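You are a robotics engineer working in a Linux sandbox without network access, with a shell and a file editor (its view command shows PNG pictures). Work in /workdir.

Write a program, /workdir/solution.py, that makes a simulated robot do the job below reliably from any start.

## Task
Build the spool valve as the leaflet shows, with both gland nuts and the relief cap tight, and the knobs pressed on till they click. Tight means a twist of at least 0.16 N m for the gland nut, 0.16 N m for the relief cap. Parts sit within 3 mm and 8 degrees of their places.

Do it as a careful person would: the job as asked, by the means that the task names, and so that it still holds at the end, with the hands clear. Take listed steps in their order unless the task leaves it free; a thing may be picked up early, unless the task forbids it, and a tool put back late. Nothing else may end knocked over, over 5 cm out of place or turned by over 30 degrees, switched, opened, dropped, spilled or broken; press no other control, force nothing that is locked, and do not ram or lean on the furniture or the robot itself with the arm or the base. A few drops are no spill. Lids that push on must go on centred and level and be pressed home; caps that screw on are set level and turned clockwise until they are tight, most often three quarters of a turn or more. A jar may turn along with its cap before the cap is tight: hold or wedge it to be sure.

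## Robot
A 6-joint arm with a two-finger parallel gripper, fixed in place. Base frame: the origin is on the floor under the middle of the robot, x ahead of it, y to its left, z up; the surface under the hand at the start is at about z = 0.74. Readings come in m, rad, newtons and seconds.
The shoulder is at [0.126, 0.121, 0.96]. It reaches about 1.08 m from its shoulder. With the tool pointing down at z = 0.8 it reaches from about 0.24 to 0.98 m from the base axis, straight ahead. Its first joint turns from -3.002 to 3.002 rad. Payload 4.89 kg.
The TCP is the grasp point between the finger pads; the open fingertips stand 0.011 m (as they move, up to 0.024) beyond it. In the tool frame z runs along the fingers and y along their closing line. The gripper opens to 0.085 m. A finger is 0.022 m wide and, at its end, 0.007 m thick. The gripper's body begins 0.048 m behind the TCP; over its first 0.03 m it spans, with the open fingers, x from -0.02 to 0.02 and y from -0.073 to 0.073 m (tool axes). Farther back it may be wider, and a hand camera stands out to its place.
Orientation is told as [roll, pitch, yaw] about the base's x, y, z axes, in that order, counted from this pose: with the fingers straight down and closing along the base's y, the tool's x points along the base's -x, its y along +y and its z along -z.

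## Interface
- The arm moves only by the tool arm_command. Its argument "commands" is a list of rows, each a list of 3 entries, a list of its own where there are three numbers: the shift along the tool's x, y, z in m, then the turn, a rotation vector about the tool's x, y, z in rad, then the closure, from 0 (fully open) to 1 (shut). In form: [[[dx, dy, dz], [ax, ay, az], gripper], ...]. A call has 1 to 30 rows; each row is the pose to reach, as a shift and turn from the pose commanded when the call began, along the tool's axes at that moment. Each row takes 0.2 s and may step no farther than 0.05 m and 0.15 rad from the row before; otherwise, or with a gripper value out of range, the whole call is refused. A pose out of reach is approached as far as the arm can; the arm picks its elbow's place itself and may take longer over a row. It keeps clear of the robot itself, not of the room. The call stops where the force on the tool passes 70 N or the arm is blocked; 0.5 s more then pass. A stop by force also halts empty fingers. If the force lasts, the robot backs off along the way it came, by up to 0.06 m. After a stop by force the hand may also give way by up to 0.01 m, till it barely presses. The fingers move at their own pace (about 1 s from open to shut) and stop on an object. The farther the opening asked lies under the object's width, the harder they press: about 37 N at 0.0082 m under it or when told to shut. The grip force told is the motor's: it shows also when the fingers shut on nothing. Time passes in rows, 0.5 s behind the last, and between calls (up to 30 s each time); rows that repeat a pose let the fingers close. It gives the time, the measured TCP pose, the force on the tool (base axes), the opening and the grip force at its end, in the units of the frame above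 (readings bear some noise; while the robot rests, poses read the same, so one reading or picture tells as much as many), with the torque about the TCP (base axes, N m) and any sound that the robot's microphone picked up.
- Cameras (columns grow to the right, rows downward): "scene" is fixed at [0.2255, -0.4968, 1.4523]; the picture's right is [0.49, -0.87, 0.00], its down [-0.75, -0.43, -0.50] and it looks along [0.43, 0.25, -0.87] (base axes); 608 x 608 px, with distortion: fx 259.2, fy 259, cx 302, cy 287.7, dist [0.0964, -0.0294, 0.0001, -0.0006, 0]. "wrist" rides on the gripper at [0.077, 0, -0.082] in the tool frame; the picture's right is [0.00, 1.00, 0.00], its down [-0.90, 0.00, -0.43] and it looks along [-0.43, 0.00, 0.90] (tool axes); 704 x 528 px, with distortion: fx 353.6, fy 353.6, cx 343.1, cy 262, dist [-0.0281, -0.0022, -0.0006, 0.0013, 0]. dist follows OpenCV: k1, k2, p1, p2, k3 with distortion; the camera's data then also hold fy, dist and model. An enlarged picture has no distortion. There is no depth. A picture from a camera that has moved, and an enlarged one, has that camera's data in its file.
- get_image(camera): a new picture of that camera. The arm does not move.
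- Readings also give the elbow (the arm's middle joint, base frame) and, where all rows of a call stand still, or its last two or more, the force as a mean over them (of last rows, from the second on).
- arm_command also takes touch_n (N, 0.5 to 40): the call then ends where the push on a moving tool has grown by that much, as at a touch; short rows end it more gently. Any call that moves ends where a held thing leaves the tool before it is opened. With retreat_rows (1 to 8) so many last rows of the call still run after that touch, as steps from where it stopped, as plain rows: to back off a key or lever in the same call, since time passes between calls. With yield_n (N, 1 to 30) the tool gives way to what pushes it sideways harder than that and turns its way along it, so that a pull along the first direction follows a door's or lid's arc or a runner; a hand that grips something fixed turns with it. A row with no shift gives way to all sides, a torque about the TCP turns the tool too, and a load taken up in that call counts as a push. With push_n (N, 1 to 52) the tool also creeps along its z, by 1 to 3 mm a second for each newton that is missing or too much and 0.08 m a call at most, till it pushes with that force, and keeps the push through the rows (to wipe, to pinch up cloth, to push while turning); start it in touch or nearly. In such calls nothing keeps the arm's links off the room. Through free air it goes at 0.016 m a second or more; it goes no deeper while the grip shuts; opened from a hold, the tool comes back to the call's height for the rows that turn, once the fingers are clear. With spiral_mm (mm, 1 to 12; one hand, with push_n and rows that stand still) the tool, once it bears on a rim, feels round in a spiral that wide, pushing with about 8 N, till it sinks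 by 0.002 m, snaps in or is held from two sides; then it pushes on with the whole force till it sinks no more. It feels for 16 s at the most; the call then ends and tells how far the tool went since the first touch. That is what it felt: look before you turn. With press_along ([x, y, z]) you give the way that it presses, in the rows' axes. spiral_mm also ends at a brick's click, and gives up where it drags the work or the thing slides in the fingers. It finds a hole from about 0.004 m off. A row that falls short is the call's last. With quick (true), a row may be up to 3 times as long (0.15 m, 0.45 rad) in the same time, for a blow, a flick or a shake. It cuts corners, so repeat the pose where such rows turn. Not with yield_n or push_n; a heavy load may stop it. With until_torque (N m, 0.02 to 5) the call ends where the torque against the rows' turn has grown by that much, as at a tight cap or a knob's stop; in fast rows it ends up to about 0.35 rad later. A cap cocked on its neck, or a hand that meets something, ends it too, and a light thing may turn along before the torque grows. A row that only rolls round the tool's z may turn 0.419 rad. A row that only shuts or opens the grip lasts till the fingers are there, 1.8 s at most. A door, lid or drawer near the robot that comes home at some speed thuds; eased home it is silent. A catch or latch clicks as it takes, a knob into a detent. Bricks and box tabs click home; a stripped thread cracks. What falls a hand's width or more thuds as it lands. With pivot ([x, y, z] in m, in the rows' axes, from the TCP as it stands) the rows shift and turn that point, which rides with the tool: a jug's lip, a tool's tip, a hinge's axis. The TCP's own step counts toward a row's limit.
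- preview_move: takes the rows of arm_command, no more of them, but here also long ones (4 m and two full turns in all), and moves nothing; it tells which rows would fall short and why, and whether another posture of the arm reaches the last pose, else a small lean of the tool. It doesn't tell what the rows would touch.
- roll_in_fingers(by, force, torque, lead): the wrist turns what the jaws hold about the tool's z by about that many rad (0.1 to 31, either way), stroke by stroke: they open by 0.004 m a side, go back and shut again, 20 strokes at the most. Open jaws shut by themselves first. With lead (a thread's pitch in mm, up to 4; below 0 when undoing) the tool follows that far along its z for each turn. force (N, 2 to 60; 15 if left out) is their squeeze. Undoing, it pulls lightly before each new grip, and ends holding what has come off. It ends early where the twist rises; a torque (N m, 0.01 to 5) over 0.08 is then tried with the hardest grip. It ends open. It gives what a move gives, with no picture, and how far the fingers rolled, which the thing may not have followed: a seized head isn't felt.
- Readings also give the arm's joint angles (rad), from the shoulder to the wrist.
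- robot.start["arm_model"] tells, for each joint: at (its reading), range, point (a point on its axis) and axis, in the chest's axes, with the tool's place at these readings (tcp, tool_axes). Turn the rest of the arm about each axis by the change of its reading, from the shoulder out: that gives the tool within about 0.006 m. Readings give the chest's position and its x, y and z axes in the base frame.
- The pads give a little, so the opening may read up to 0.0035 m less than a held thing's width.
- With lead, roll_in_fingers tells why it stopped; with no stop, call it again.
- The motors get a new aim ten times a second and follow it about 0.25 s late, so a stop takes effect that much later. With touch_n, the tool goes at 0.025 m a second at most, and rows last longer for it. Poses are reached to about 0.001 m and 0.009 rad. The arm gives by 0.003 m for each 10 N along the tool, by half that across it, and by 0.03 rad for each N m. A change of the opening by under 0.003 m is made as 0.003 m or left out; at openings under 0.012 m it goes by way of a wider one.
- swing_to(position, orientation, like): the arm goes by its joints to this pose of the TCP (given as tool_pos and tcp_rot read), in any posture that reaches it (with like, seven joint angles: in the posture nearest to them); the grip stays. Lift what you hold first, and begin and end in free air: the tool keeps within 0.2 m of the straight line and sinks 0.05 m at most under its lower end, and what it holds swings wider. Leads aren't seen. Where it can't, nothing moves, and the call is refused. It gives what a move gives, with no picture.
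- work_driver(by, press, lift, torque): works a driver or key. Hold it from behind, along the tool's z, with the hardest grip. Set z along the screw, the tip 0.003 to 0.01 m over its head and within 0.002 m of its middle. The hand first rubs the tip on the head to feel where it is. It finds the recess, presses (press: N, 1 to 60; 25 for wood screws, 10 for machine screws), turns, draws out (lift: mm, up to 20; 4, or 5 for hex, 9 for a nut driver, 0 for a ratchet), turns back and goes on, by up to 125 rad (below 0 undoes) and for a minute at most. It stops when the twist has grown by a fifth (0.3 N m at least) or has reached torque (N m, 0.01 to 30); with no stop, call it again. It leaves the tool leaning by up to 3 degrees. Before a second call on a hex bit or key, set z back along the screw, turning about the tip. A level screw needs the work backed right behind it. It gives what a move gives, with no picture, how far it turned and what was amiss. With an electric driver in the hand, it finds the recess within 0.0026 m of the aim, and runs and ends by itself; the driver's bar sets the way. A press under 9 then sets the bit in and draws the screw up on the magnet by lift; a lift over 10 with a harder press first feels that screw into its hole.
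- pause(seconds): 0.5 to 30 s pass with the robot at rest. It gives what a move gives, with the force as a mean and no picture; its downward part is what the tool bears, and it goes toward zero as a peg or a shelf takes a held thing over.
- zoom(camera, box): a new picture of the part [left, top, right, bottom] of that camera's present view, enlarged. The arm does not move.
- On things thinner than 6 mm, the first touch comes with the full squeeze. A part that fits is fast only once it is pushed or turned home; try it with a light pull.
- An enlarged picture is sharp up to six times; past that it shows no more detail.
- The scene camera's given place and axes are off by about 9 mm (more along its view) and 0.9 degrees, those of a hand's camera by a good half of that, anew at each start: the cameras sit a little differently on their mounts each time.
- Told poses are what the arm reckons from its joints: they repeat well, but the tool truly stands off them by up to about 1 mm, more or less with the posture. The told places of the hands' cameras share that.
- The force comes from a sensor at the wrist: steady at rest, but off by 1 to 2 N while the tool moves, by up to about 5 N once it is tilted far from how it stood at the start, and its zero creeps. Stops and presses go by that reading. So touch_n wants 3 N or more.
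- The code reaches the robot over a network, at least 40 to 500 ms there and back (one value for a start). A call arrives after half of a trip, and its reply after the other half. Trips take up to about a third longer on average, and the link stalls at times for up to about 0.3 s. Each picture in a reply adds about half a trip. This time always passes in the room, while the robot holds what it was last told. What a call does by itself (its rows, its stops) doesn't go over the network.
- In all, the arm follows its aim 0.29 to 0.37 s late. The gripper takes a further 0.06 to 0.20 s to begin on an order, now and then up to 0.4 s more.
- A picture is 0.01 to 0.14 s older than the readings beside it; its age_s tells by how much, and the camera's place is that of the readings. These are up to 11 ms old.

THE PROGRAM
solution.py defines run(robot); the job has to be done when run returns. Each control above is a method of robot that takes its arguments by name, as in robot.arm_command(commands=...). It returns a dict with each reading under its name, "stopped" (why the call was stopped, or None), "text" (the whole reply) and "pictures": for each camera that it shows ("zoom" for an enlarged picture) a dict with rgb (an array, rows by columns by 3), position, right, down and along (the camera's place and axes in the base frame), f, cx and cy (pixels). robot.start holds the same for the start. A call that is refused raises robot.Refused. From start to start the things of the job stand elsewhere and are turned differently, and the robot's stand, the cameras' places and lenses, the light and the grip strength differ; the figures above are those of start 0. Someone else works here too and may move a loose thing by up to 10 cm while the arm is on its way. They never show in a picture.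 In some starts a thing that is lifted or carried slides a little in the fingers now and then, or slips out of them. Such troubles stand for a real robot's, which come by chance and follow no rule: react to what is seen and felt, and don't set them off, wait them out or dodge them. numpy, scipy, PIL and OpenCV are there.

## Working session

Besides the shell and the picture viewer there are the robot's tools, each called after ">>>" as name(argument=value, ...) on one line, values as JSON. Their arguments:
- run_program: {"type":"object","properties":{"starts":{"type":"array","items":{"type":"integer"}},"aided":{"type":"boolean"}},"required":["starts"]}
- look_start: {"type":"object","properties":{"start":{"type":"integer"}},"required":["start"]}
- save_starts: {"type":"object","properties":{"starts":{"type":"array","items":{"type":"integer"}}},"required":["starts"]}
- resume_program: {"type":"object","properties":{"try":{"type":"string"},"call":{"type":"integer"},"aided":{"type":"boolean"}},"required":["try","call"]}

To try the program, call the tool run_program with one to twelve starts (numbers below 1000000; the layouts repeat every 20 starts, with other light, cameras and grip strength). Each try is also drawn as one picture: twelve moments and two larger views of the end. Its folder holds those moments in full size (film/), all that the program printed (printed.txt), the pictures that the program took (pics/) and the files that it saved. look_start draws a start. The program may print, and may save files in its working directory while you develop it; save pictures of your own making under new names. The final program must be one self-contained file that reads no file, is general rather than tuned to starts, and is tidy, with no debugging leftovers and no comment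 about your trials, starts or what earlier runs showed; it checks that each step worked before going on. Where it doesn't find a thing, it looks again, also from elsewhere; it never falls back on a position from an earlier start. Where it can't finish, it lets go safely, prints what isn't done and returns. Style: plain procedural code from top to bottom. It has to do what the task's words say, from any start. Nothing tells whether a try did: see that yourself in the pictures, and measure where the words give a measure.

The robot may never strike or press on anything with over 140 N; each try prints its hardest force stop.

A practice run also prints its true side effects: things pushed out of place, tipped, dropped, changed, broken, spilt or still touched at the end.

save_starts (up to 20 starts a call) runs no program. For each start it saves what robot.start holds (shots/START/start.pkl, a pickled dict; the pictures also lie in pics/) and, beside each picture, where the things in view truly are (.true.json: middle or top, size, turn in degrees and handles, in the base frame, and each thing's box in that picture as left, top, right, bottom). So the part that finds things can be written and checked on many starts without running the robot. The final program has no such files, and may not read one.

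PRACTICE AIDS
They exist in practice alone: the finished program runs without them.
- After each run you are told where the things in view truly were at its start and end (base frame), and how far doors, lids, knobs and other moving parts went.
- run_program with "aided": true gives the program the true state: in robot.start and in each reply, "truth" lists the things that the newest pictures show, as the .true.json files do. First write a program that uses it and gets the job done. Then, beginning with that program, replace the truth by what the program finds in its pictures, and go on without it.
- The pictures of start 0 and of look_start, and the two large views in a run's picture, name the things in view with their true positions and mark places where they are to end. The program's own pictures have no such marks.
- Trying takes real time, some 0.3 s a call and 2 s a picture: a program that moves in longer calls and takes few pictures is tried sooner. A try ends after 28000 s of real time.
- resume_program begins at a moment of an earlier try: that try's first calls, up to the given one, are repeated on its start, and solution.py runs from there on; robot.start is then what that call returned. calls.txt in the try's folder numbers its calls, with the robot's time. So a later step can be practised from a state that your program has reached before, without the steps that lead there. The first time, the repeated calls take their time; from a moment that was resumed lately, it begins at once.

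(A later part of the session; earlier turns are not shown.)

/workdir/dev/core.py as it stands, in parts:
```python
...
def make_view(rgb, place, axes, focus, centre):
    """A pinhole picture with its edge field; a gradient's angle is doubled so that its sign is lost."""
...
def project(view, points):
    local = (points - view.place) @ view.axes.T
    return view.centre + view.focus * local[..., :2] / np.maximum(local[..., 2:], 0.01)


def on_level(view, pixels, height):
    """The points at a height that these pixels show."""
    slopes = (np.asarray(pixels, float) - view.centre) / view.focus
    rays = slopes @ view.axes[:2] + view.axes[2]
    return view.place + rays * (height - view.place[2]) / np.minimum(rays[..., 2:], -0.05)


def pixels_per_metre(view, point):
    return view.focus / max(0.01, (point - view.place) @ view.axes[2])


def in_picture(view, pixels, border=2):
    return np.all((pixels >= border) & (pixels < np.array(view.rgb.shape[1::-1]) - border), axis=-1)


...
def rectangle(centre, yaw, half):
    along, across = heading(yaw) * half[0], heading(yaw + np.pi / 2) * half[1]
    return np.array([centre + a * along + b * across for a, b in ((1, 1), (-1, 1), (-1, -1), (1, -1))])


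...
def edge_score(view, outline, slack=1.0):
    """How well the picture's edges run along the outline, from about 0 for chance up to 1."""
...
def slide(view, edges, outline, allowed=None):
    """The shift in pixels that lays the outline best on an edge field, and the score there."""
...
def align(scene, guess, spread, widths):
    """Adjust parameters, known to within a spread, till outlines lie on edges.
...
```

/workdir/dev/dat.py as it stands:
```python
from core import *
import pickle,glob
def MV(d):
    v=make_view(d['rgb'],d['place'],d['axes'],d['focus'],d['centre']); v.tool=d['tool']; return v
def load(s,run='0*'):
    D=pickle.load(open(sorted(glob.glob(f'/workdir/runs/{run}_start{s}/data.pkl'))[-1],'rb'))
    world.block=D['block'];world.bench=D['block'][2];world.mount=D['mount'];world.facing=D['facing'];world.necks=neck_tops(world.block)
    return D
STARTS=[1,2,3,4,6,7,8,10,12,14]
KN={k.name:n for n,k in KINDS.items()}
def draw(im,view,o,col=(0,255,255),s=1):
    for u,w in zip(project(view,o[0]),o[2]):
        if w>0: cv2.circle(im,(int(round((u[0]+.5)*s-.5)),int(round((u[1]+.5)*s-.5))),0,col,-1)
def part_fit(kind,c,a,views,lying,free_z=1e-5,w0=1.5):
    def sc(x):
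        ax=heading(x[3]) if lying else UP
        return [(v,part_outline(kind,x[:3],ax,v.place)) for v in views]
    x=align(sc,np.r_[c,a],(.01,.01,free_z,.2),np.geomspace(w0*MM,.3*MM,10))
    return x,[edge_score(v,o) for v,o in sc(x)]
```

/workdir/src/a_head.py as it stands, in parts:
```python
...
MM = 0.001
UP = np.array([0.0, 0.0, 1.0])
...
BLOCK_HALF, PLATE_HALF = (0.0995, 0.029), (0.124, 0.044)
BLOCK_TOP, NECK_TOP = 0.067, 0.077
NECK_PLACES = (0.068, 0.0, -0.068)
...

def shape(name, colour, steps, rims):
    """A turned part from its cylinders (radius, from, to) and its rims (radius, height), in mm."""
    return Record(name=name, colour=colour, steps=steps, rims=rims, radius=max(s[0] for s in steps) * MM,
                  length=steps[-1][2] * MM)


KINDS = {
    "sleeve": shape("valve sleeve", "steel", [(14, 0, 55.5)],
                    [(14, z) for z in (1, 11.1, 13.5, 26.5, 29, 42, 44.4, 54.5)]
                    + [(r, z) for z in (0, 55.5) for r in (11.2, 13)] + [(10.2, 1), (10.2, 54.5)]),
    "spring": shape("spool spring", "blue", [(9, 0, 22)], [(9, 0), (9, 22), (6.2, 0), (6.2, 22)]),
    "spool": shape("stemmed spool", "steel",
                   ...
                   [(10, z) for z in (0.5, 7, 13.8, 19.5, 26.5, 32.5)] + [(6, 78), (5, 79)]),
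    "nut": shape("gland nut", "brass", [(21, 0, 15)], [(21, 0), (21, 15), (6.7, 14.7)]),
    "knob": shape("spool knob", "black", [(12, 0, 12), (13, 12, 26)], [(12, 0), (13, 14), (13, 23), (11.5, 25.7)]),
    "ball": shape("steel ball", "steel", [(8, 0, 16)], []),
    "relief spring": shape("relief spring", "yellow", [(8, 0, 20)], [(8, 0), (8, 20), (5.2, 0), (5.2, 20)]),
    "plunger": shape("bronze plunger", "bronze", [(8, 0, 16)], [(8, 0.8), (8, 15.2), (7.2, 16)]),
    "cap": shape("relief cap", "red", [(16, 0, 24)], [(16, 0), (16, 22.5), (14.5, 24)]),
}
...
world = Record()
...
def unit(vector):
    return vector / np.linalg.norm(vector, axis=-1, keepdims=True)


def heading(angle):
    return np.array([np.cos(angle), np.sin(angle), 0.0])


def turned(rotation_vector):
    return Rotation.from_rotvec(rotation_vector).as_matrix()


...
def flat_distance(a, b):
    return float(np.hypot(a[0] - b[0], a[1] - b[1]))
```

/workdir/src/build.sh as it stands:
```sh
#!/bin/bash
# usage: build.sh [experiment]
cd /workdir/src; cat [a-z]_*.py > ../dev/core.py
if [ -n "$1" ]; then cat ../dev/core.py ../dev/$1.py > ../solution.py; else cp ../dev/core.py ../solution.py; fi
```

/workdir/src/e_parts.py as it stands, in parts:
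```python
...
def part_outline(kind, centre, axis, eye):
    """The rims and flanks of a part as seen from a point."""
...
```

View /workdir/pics/t.png

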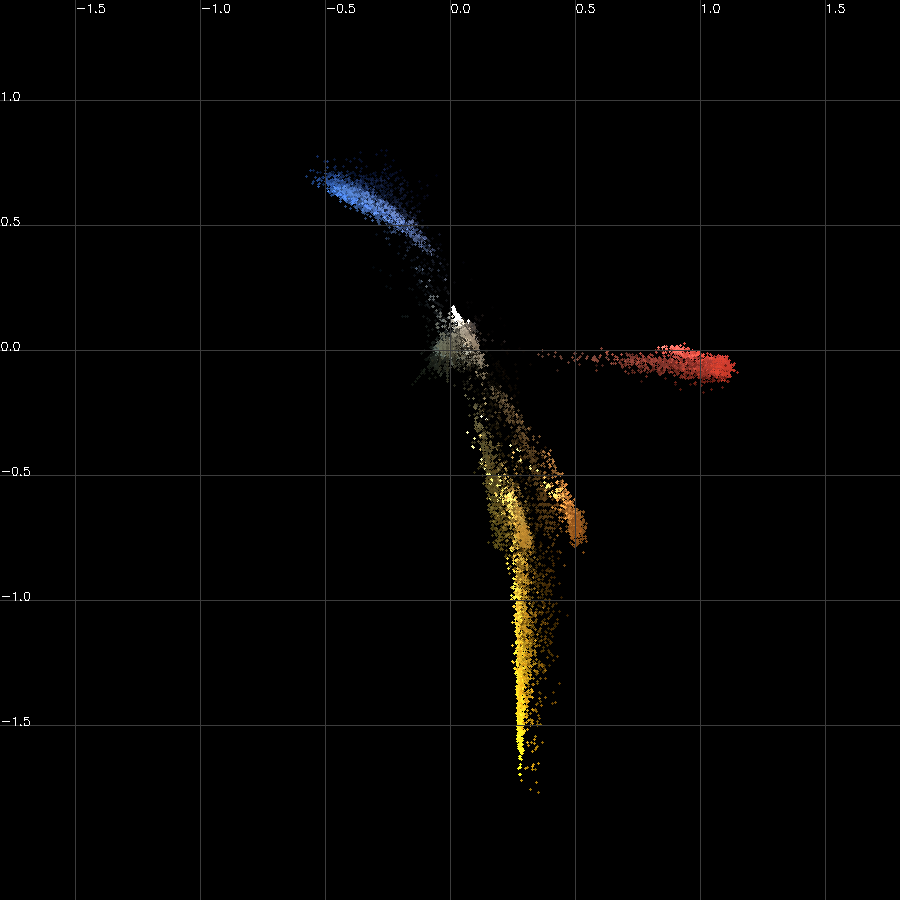

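```bash
cd /workdir/src; cat >> e_parts.py <<'E'
def postures(kind):
    """The ways in which a part can rest, as directions of its axis from foot to top."""
    if kind == "ball":
        return [UP]
    shape = KINDS[kind]
    count = int(shape.length / 0.0033) + 4
    lying = [heading(angle) for angle in np.arange(count) * np.pi / count]
    axes = [UP] + (lying if kind != "nut" else [])
    return axes if shape.reversible else axes + [-axis for axis in axes]


def rest_height(kind, axis):
    """How high a part's middle is over what it rests on."""
    shape = KINDS[kind]
    if kind == "ball":
        return shape.radius
    return shape.length / 2 * abs(axis[2]) + shape.radius * np.hypot(*axis[:2])


def colours(view):
    """Masks of a view's colours, judged against the colour of the bench."""
    if not hasattr(view, "colours"):
        light = np.log(cv2.GaussianBlur(view.rgb, (0, 0), 1.0).astype(np.float32) + 8) - world.bench_colour
        red, blue, level = light[..., 0] - light[..., 1], light[..., 2] - light[..., 1], light.mean(2)
        green = (abs(red) < 0.04) & (abs(blue) < 0.04) & (abs(level) < 0.6)
        if green.mean() > 0.15:
            level -= np.clip(np.median(level[green]), -0.25, 0.25)
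        grey, warm = np.hypot(red - 0.05, blue - 0.03) < 0.22, (blue < -0.3) & (red > 0.08)
        view.colours = {
            "blue": blue > 0.3, "red": (red > 0.55) & (blue > -0.35), "yellow": warm & (blue < -0.86),
            "bronze": warm & (red > -0.55 * blue), "brass": warm & (red <= -0.55 * blue) & (blue > -0.92),
            "black": grey & (level < -0.42), "steel": grey, "cream": grey & (level > 0.36) & (red > 0.04),
            "bench": (np.hypot(red, blue) < 0.09) & (level > -0.6) & (level < 0.33)}
    return view.colours


def behind_block(points, eye):
    """Which of the points the block's body hides from the eye."""
    frame = turned(world.block[3] * UP)
    start, way = (points - world.block[:3]) @ frame, (eye - points) @ frame + 1e-9
    low, high = np.r_[np.negative(BLOCK_HALF), 0], np.r_[BLOCK_HALF, BLOCK_TOP - 2 * MM]
    enter, leave = np.sort([(low - start) / way, (high - start) / way], axis=0)
    return np.maximum(enter.max(-1), 0) < leave.min(-1)


def seen_outline(view, kind, centre, axis):
    points, tangents, weights = part_outline(kind, centre, axis, view.place)
    return points, tangents, weights * ~behind_block(points, view.place)


def colour_score(view, kind, centre, axis):
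    """How far a part's colour fills its place in the picture and ends at its outline."""
    points = part_outline(kind, centre, axis, view.place)[0]
    inner = np.zeros(view.rgb.shape[:2], np.uint8)
    cv2.fillConvexPoly(inner, cv2.convexHull(np.rint(project(view, points)).astype(np.int32)), 1)
    x, y, width, height = cv2.boundingRect(inner)
    pad = int(4 * MM * pixels_per_metre(view, centre)) + 1
    window = np.s_[max(0, y - pad):y + height + pad, max(0, x - pad):x + width + pad]
    inner, masks, colour = inner[window], colours(view), KINDS[kind].colour
    if not inner.any():
        return 0.0
    outer = cv2.distanceTransform(1 - inner, cv2.DIST_L2, 3)
    outer = (outer > pad / 3) & (outer < pad)
    filled = masks[colour][window][inner > 0].mean()
    if colour == "steel":
        return float(min(1, filled / 0.8) * min(1, 1.6 - 1.6 * masks["cream"][window][inner > 0].mean()))
    spilt = masks[colour][window][outer].mean() if outer.any() else 0.0
    return float(min(1, filled / 0.6) * (1 - spilt * (0.25 if colour == "black" else 0.8)))


def showing(views, kind, centre, axis):
    """The views that show most of a part in that place."""
    found = []
    for view in views:
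        if in_picture(view, project(view, centre)):
            points, _, weights = part_outline(kind, centre, axis, view.place)
            shown = in_picture(view, project(view, points)) & ~behind_block(points, view.place)
            if weights @ shown > 0.55 * weights.sum():
                found.append(view)
    return found


def part_score(views, kind, centre, axis):
    scores = [edge_score(view, seen_outline(view, kind, centre, axis)) * colour_score(view, kind, centre, axis)
              for view in views]
    return float(np.mean(scores)) if scores else 0.0


def fit_part(views, kind, centre, axis, widest=1.6 * MM):
    """Refine a resting part's pose; its height and slope are free only if two views show it."""
    views = showing(views, kind, centre, axis)
    loose = len(views) > 1
    level = abs(axis[2]) < 0.7
    side = unit(np.cross(UP, axis)) if level else np.zeros(3)

    def pose(values):
        return values[:3], turned(values[3] * UP + values[4] * side) @ axis

    spread = (0.01, 0.01, 0.003 if loose else 1e-5, 0.2, 0.03 if loose else 1e-5)
    centre, axis = pose(align(lambda v: [(view, seen_outline(view, kind, *pose(v))) for view in views],
                              np.r_[centre, 0, 0], spread, np.geomspace(widest, 0.3 * MM, 7)))
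    return Record(kind=kind, centre=centre, axis=axis, score=part_score(views, kind, centre, axis))


def blurred(view):
    """The view at about 0.8 mm a pixel with its edges spread out, for rough searches."""
    if not hasattr(view, "blurred"):
        middle = on_level(view, np.array(view.rgb.shape[1::-1]) / 2, world.bench + 0.015)
        factor = min(1.0, 1 / (0.8 * MM * pixels_per_metre(view, middle)))
        rgb = cv2.resize(view.rgb, None, fx=factor, fy=factor, interpolation=cv2.INTER_AREA)
        view.blurred = make_view(rgb, view.place, view.axes, view.focus * factor, (view.centre + 0.5) * factor - 0.5)
        view.blurred.edges = cv2.GaussianBlur(view.blurred.edges, (0, 0), 1.0)
    return view.blurred


def guesses(view, views, kind, spot, reach):
    """Rough poses of a part near a spot, searched in one view and rated in all, the best first."""
    rough = blurred(view)
    found = []
    for floor in floors_near(spot, reach):
        for axis in postures(kind):
            centre = np.r_[spot[:2], floor + rest_height(kind, axis)]
            outline = seen_outline(view, kind, centre, axis)
            if outline[2].sum() < 12:
                continue
            half = np.full(2, int(reach * pixels_per_metre(rough, centre)))
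            offset, score = slide(rough, rough.edges, outline, (-half, half))
            centre = on_level(rough, project(rough, centre) + offset, centre[2])
            if score > 0.1 and floor in floors_near(centre, 4 * MM):
                found.append((score, centre, axis))
    upright = [guess for guess in found if abs(guess[2][2]) > 0.7]
    lying = sorted((guess for guess in found if abs(guess[2][2]) < 0.7), key=lambda guess: -guess[0])
    rated = []
    for _, centre, axis in upright + lying[:3]:
        scores = [edge_score(blurred(other), seen_outline(other, kind, centre, axis))
                  for other in showing(views, kind, centre, axis)]
        if scores:
            rated.append(Record(kind=kind, centre=centre, axis=axis,
                                score=np.mean(scores) * colour_score(view, kind, centre, axis)))
    return sorted(rated, key=lambda guess: -guess.score)


def worth_a_search(view, kind, spot, reach):
    """Whether the picture holds the part's colour round a spot; for steel, sharp edges do."""
    scale = pixels_per_metre(view, spot)
    low, high = (np.maximum(0, project(view, spot) + sign * reach * scale).astype(int) for sign in (-1, 1))
    window = np.s_[low[1]:high[1], low[0]:high[0]]
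    colour, masks = KINDS[kind].colour, colours(view)
    if colour == "steel":
        sharp = (np.linalg.norm(view.edges[window], axis=2) > 0.62) & masks["steel"][window]
        return sharp.sum() / scale > 0.012
    return masks[colour][window].sum() / scale ** 2 > (20 if colour != "black" else 80) * MM ** 2


def overlap(first, second):
    """Whether two parts would be in each other's way."""
    spines = [part.centre + np.outer(np.linspace(-1, 1, 7), part.axis)
              * max(0, KINDS[part.kind].length / 2 - KINDS[part.kind].radius / 2) for part in (first, second)]
    nearest = np.linalg.norm(spines[0][:, None] - spines[1], axis=2).min()
    return nearest < 0.6 * (KINDS[first.kind].radius + KINDS[second.kind].radius)


def detect(views, wanted, spots, reach=0.026):
    """The loose parts that the views show round some spots; wanted tells how many of each kind there are."""
    rough = []
    for spot in spots:
        spot = np.r_[spot[:2], world.bench + 0.02]
        near = [view for view in views if in_picture(view, project(view, spot), 0)]
        near.sort(key=lambda view: np.abs(project(view, spot) / view.rgb.shape[1::-1] - 0.5).max()
                  + behind_block(spot - 0.015 * UP, view.place))
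        if near and floors_near(spot, reach):
            for kind in wanted:
                if worth_a_search(near[0], kind, spot, reach):
                    rough += guesses(near[0], views, kind, spot, reach)
    fits = []
    for kind, count in wanted.items():
        tried = []
        for guess in sorted((g for g in rough if g.kind == kind and g.score > 0.1), key=lambda g: -g.score):
            if len(tried) < 4 * count + 2 and not any(
                    np.linalg.norm(guess.centre - old.centre) < 4 * MM and guess.axis @ old.axis > 0.9 for old in tried):
                tried.append(guess)
        fits += [fit_part(views, kind, guess.centre, guess.axis) for guess in tried]
    parts = []
    for fit in sorted(fits, key=lambda fit: -fit.score * (KINDS[fit.kind].length * KINDS[fit.kind].radius) ** 0.2):
        if fit.score > KINDS[fit.kind].least_score and not any(overlap(fit, part) for part in parts):
            parts.append(fit)
    return sorted(parts, key=lambda part: -part.score)


E
cat > f_bench.py <<'E'
# ---------------------------------------------------------------- what stands on the bench

def solid(centre, yaw, half, top, rounding=0.0, slope=0.0):
    """An obstacle: a rounded box from the bench up to a top, which may rise along the yaw."""
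    return np.array([centre[0], centre[1], yaw, half[0], half[1], rounding, top, slope])


def distances(solids, points):
    """From each point to each solid: the distance seen from above, and the height over its top."""
    x, y, yaw, half_x, half_y, rounding, top, slope = np.array(solids).T
    dx, dy = points[..., 0, None] - x, points[..., 1, None] - y
    along, across = dx * np.cos(yaw) + dy * np.sin(yaw), dy * np.cos(yaw) - dx * np.sin(yaw)
    out_x, out_y = abs(along) - half_x, abs(across) - half_y
    beside = np.hypot(np.maximum(out_x, 0), np.maximum(out_y, 0)) + np.minimum(np.maximum(out_x, out_y), 0)
    over = points[..., 2, None] - top - slope * (np.minimum(along, half_x) + half_x)
    return beside - rounding, over / np.hypot(1, slope)


def floors_near(spot, reach):
    """The heights at which a part may rest near a spot."""
    solids = world.floors + world.leaflet
    beside = distances(solids, np.asarray(spot))[0]
    buried = max([solid[6] + solid[7] for solid, gap in zip(solids, beside) if gap < -reach], default=0)
    tops = {world.bench} | {solid[6] for solid, gap in zip(world.floors, beside) if gap < reach}
    return sorted(top for top in tops if top >= buried)


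def map_cells(points):
    return np.clip((points[..., :2] - world.block[:2]) / CELL + MAP_SIZE / 2, 0, MAP_SIZE - 1).astype(int)


def map_points(cells):
    return (np.asarray(cells) - MAP_SIZE / 2 + 0.5) * CELL + world.block[:2]


def colour_map(views, colour, height):
    """For each cell of the bench's map, how many views show it and how many of them in that colour."""
    cells = np.dstack(np.meshgrid(np.arange(MAP_SIZE), np.arange(MAP_SIZE), indexing="ij"))
    points = np.dstack([map_points(cells), np.full((MAP_SIZE, MAP_SIZE), world.bench + height)])
    seen, coloured = np.zeros((2, MAP_SIZE, MAP_SIZE), int)
    for view in views:
        pixels = project(view, points)
        shown = in_picture(view, pixels)
        seen[shown] += 1
        coloured[shown] += colours(view)[colour][tuple(pixels[shown].astype(int).T[::-1])]
    return seen, coloured


def map_fixtures(views):
    """Enter the block, the cream boards and the leaflet as obstacles."""
    world.floors = [solid(world.block, world.block[3], PLATE_HALF, world.bench + PLATE_TOP),
                    solid(world.block, world.block[3], BLOCK_HALF, world.bench + BLOCK_TOP)]
    world.leaflet = []
    seen, cream = colour_map(views, "cream", 0.01)
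    mask = ((cream > 0) & (cream >= 0.6 * seen)).astype(np.uint8)
    cv2.fillConvexPoly(mask, map_cells(rectangle(world.block[:3], world.block[3], PLATE_HALF))[:, ::-1], 0)
    mask = cv2.morphologyEx(mask, cv2.MORPH_CLOSE, np.ones((3, 3), np.uint8))
    for contour in cv2.findContours(mask, cv2.RETR_EXTERNAL, cv2.CHAIN_APPROX_NONE)[0]:
        points = map_points(contour[:, 0, ::-1]).astype(np.float32)
        centre, size, angle = cv2.minAreaRect(points)
        if max(size) > 0.3:
            world.leaflet += leaflet_behind(points)
        elif max(size) > 0.1 and min(size) > 0.035 and cv2.contourArea(points) > 0.6 * size[0] * size[1]:
            world.floors.append(solid(centre, np.radians(angle), np.array(size) / 2 + MM, world.bench + BOARD_TOP))


def leaflet_behind(points):
    """The slope that rises behind the straight front edge of a large cream patch."""
    yaws = world.facing + np.arange(-0.8, 0.8, 0.004)
    depths = points @ np.array([np.cos(yaws), np.sin(yaws)])
    on_edge = depths < np.percentile(depths, 1, axis=0) + 4 * MM
    best = on_edge.sum(0).argmax()
    back, side = heading(yaws[best])[:2], heading(yaws[best] + np.pi / 2)[:2]
    ends = np.percentile(points[on_edge[:, best]] @ side, (0, 100))
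    if np.ptp(ends) < 0.2:
        return []
    front = np.median(depths[on_edge[:, best], best]) - 0.008
    half_width = max(np.ptp(ends) / 2, LEAFLET_HALF[1] + max(0, LEAFLET_HALF[1] - np.ptp(ends) / 2))
    return [solid((front + LEAFLET_HALF[0]) * back + ends.mean() * side, yaws[best], (LEAFLET_HALF[0], half_width),
                  world.bench, slope=LEAFLET_SLOPE)]


E
python3 - <<'E'
s=open('a_head.py').read()
s=s.replace("BLOCK_TOP, NECK_TOP = 0.067, 0.077","PLATE_TOP, BLOCK_TOP, NECK_TOP = 0.008, 0.067, 0.077")
s=s.replace('''

def shape(name, colour, steps, rims):''','''
# The other things on the bench, and the bench's map.
BOARD_TOP = 0.012
LEAFLET_HALF, LEAFLET_SLOPE = (0.097, 0.212), 1.45
CELL, MAP_SIZE = 0.002, 760


def shape(name, colour, steps, rims, reversible=False, least_score=0.15):''')
s=s.replace("length=steps[-1][2] * MM)","length=steps[-1][2] * MM, reversible=reversible, least_score=least_score)")
s=s.replace("[(10.2, 1), (10.2, 54.5)])","[(10.2, 1), (10.2, 54.5)], True)").replace("(6.2, 22)])","(6.2, 22)], True)").replace("(5.2, 20)])","(5.2, 20)], True)").replace("(7.2, 16)])","(7.2, 16), (7.2, 0)], True)")
s=s.replace("[(21, 0), (21, 15), (6.7, 14.7)]","[(21, 0), (21, 15), (6.7, 14.7), (17, 0)]").replace("(11.5, 25.7)]","(11.5, 25.7), (6.3, 0)]").replace("(14.5, 24)]","(14.5, 24), (12, 0)]")
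open('a_head.py','w').write(s)
E
./build.sh; cd ../dev; cat > h7.py <<'E'
from dat import *
import sys,time
W={k:(2 if k in('sleeve','spring','spool','nut','knob') else 1) for k in KINDS}
for s in map(int,sys.argv[1:]):
    D=load(s);t0=time.time();V=[MV(d) for d in D['survey']]
    world.bench_colour=np.median(np.log(np.concatenate([v.rgb[::8,::8].reshape(-1,3) for v in V])+8.),0)
    map_fixtures(V); t1=time.time()
    out=[]
    for t in D['truth']:
        if 'board' in t['name'] or t['name']=='leaflet':
            f=min(world.floors+world.leaflet,key=lambda f:flat_distance(f,t['centre'])); out.append((t['name'][:6],((f[:2]-t['centre'][:2])*1000).round().tolist(),round(np.degrees(f[2])-t['yaw']+45)%90-45,(f[3:5]*2000).round().tolist()))
    spots=[world.block[:3]+u*heading(world.block[3])+w*heading(world.facing) for u in np.arange(-.6,.61,.04) for w in np.arange(-.36,.37,.04)]
    P=detect(V,W,spots)
    print('==',s,round(t1-t0),round(time.time()-t1),len(world.floors),len(world.leaflet),out)
    T=[t for t in D['truth'] if t['name'] in KN];ok=[];fp=[]
    for p in P:
        m=[t for t in T if KN[t['name']]==p.kind and np.linalg.norm(p.centre-t['centre'])<.004 and (p.kind=='ball' or (t['tilt']>45)==(p.axis[2]<.7))]
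        if m: T.remove(m[0]); ok.append(f"{p.kind}{'L'*(p.axis[2]<.7)} {p.score:.2f}")
        else: d=p.centre-world.block[:3]; fp.append(f"{p.kind}{'L'*int(abs(p.axis[2])<.7)}{'D'*int(p.axis[2]<-.7)} {p.score:.2f} ({d@heading(world.block[3]):.3f},{d@heading(world.facing):.3f},{d[2]:.3f})")
    print(' ok',', '.join(sorted(ok)));print(' FP',', '.join(fp[:6]));print(' MISS',[(t['name'],t['centre']) for t in T])
E
sed -i "s/'L'\*(p.axis\[2\]<.7)/'L'*int(p.axis[2]<.7)/" h7.py
export OMP_NUM_THREADS=1; (python3 h7.py 1 2 3 4 6 > /tmp/a & python3 h7.py 7 8 10 12 14 > /tmp/b; wait); cat /tmp/a /tmp/b
```

```text
== 1 1 84 4 1 [('relief', [-1.0, 0.0], 0, [145.0, 51.0]), ('leafle', [-29.0, -16.0], 1, [194.0, 494.0]), ('spool ', [-0.0, -0.0], 0, [182.0, 121.0])]
 ok ball 0.49, cap 0.73, knob 0.70, nut 0.71, nut 0.73, plunger 0.74, relief spring 0.77, sleeve 0.63, sleeveL 0.65, spool 0.67, springL 0.57, springL 0.63
 FP ball 0.84 (-0.068,-0.000,0.075), ball 0.75 (0.114,0.035,0.016), ball 0.73 (-0.114,0.033,0.016), ball 0.73 (-0.114,-0.036,0.013), spoolD 0.68 (-0.167,0.058,0.040), spoolD 0.58 (0.081,-0.000,0.107)
 MISS [('stemmed spool', [0.702, -0.228, 0.75]), ('spool knob', [0.539, -0.57, 0.753])]
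== 2 1 91 4 1 [('leafle', [-9.0, 0.0], 0, [194.0, 430.0]), ('relief', [-1.0, 1.0], 0, [48.0, 144.0]), ('spool ', [-1.0, -0.0], 0, [180.0, 122.0])]
 ok cap 0.71, knob 0.64, knob 0.69, nut 0.73, nut 0.74, plunger 0.75, relief spring 0.81, sleeveL 0.68, spool 0.59, spoolL 0.55, spring 0.76
 FP ball 0.85 (-0.068,0.001,0.075), spring 0.84 (0.121,0.008,0.011), spoolD 0.82 (0.166,-0.192,0.039), ball 0.70 (-0.114,0.035,0.016), ball 0.64 (0.115,-0.037,0.016), spoolD 0.60 (0.081,-0.004,0.107)
 MISS [('valve sleeve', [0.475, 0.217, 0.768]), ('spool spring', [0.674, 0.171, 0.759]), ('steel ball', [0.567, -0.013, 0.748])]
== 3 1 91 4 1 [('spool ', [-0.0, -0.0], 0, [182.0, 122.0]), ('relief', [1.0, -1.0], 1, [147.0, 51.0]), ('leafle', [-6.0, 6.0], 0, [194.0, 430.0])]
 ok cap 0.69, nut 0.72, nut 0.73, plunger 0.72, sleeve 0.59, sleeveL 0.64, spool 0.63, spool 0.65, spring 0.72, spring 0.77
 FP ball 0.84 (-0.068,0.000,0.075), ball 0.78 (-0.114,-0.034,0.011), ball 0.74 (-0.114,0.034,0.016), spoolD 0.73 (-0.419,0.016,0.040), ball 0.71 (0.114,-0.035,0.012), spoolD 0.67 (-0.132,-0.146,0.040)
 MISS [('steel ball', [0.841, -0.515, 0.748]), ('spool knob', [0.49, -0.395, 0.753]), ('spool knob', [0.397, -0.712, 0.753]), ('relief spring', [0.686, -0.452, 0.758])]
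== 4 1 86 4 1 [('relief', [2.0, 1.0], 0, [145.0, 49.0]), ('leafle', [-3.0, 8.0], 0, [194.0, 431.0]), ('spool ', [1.0, 1.0], 0, [182.0, 122.0])]
 ok cap 0.68, knob 0.70, nut 0.70, nut 0.73, relief spring 0.81, sleeve 0.61, sleeve 0.62, spool 0.64, spool 0.68, spring 0.75, spring 0.76
 FP ball 0.83 (-0.068,0.000,0.075), spoolD 0.75 (-0.147,-0.196,0.040), ball 0.73 (-0.114,0.034,0.016), ball 0.73 (0.115,0.034,0.016), sleeveL 0.56 (-0.097,-0.013,0.022), sleeveL 0.55 (0.098,-0.015,0.022)
 MISS [('steel ball', [0.605, -0.63, 0.748]), ('bronze plunger', [0.61, -0.453, 0.756]), ('spool knob', [0.403, -0.334, 0.753])]
== 6 1 87 6 1 [('leafle', [-8.0, 7.0], 0, [194.0, 429.0]), ('relief', [-1.0, 2.0], 0, [145.0, 51.0]), ('spool ', [-0.0, 2.0], 0, [182.0, 121.0])]
 ok cap 0.71, knob 0.65, knob 0.71, nut 0.74, plunger 0.74, relief spring 0.80, sleeve 0.65, spool 0.62, spool 0.62, spring 0.75, springL 0.63
 FP ball 0.85 (-0.068,-0.000,0.075), ball 0.75 (0.114,0.035,0.016), ball 0.74 (0.114,-0.033,0.011), nut 0.73 (-0.391,0.144,0.010), ball 0.73 (-0.114,-0.036,0.015), ball 0.71 (-0.114,0.033,0.016)
 MISS [('valve sleeve', [0.9, -0.226, 0.768]), ('steel ball', [0.424, -0.306, 0.748]), ('gland nut', [0.37, -0.782, 0.747])]
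== 7 1 91 6 1 [('leafle', [-7.0, 4.0], 0, [194.0, 429.0]), ('relief', [-1.0, 0.0], 0, [145.0, 49.0]), ('spool ', [-1.0, -0.0], 0, [182.0, 121.0])]
 ok cap 0.73, knob 0.73, nut 0.73, nut 0.74, plunger 0.75, relief spring 0.82, sleeve 0.62, spool 0.73, spring 0.74, spring 0.76
 FP ball 0.69 (0.115,0.035,0.016), sleeve 0.68 (0.417,0.099,0.017), ball 0.68 (0.114,-0.034,0.018), spoolD 0.67 (-0.180,-0.151,0.040), ball 0.66 (-0.115,0.034,0.016), spoolD 0.58 (-0.078,-0.003,0.106)
 MISS [('stemmed spool', [0.607, -0.309, 0.779]), ('valve sleeve', [0.866, -0.276, 0.768]), ('steel ball', [0.523, -0.666, 0.748]), ('spool knob', [0.274, -0.539, 0.753])]
== 8 1 91 5 1 [('leafle', [-8.0, -1.0], -1, [194.0, 431.0]), ('spool ', [0.0, -1.0], 0, [182.0, 120.0]), ('relief', [-2.0, -1.0], 0, [52.0, 146.0])]
 ok cap 0.72, knob 0.69, knob 0.69, nut 0.70, nut 0.74, plunger 0.73, relief springL 0.70, sleeveL 0.65, spool 0.69, spring 0.73, spring 0.74
 FP ball 0.85 (-0.068,-0.000,0.075), spoolD 0.74 (0.156,0.154,0.039), ball 0.69 (-0.115,-0.035,0.017), ball 0.68 (0.115,-0.035,0.017), ball 0.65 (-0.115,0.034,0.016), spoolD 0.58 (0.083,-0.003,0.107)
 MISS [('stemmed spool', [0.484, 0.09, 0.779]), ('valve sleeve', [0.822, 0.207, 0.768]), ('steel ball', [0.717, -0.4, 0.748])]
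== 10 1 93 5 1 [('relief', [-1.0, 1.0], 0, [146.0, 50.0]), ('leafle', [-7.0, 8.0], 0, [194.0, 430.0]), ('spool ', [-1.0, 2.0], 0, [182.0, 125.0])]
 ok cap 0.71, knob 0.67, knob 0.70, nut 0.72, nut 0.72, plunger 0.73, relief springL 0.64, sleeve 0.57, sleeve 0.65, spool 0.63, spool 0.65, spring 0.71, spring 0.75
 FP ball 0.83 (-0.068,0.000,0.075), ball 0.79 (-0.114,-0.035,0.011), ball 0.77 (-0.115,0.034,0.016), ball 0.74 (0.114,0.033,0.016), ball 0.68 (0.114,-0.034,0.012), knob 0.62 (0.071,-0.004,0.080)
 MISS [('steel ball', [0.67, -0.308, 0.748])]
== 12 1 90 5 1 [('spool ', [0.0, 1.0], 0, [182.0, 121.0]), ('leafle', [-6.0, 7.0], 1, [194.0, 429.0]), ('relief', [-1.0, 1.0], 0, [146.0, 50.0])]
 ok cap 0.70, knob 0.66, nut 0.74, nut 0.74, plunger 0.77, relief spring 0.79, sleeve 0.64, spool 0.64, spool 0.65, spring 0.75, springL 0.59
 FP ball 0.82 (-0.068,0.000,0.075), ball 0.81 (-0.114,-0.034,0.011), ball 0.79 (-0.114,0.034,0.016), ball 0.74 (0.114,0.034,0.016), ball 0.73 (0.114,-0.035,0.012), spoolD 0.71 (-0.121,-0.156,0.040)
 MISS [('valve sleeve', [0.642, -0.198, 0.768]), ('steel ball', [0.366, -0.433, 0.748]), ('spool knob', [0.421, -0.378, 0.753])]
== 14 1 85 7 1 [('spool ', [-1.0, -2.0], 0, [124.0, 182.0]), ('leafle', [-6.0, -7.0], 0, [194.0, 429.0]), ('relief', [-2.0, -3.0], 0, [51.0, 146.0])]
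 ok knob 0.68, nut 0.73, nut 0.74, plunger 0.73, relief spring 0.82, sleeve 0.61, spool 0.64, spool 0.69, spring 0.74, spring 0.75
 FP spoolD 0.85 (-0.116,-0.021,0.047), ball 0.82 (-0.068,-0.000,0.075), spoolD 0.69 (-0.330,-0.183,0.040), ball 0.69 (-0.114,0.034,0.016), ball 0.69 (0.115,0.034,0.016), cap 0.68 (-0.126,0.080,0.015)
 MISS [('valve sleeve', [0.785, 0.056, 0.776]), ('steel ball', [0.53, 0.263, 0.748]), ('spool knob', [0.817, -0.202, 0.753]), ('relief cap', [0.864, 0.12, 0.752])]
```

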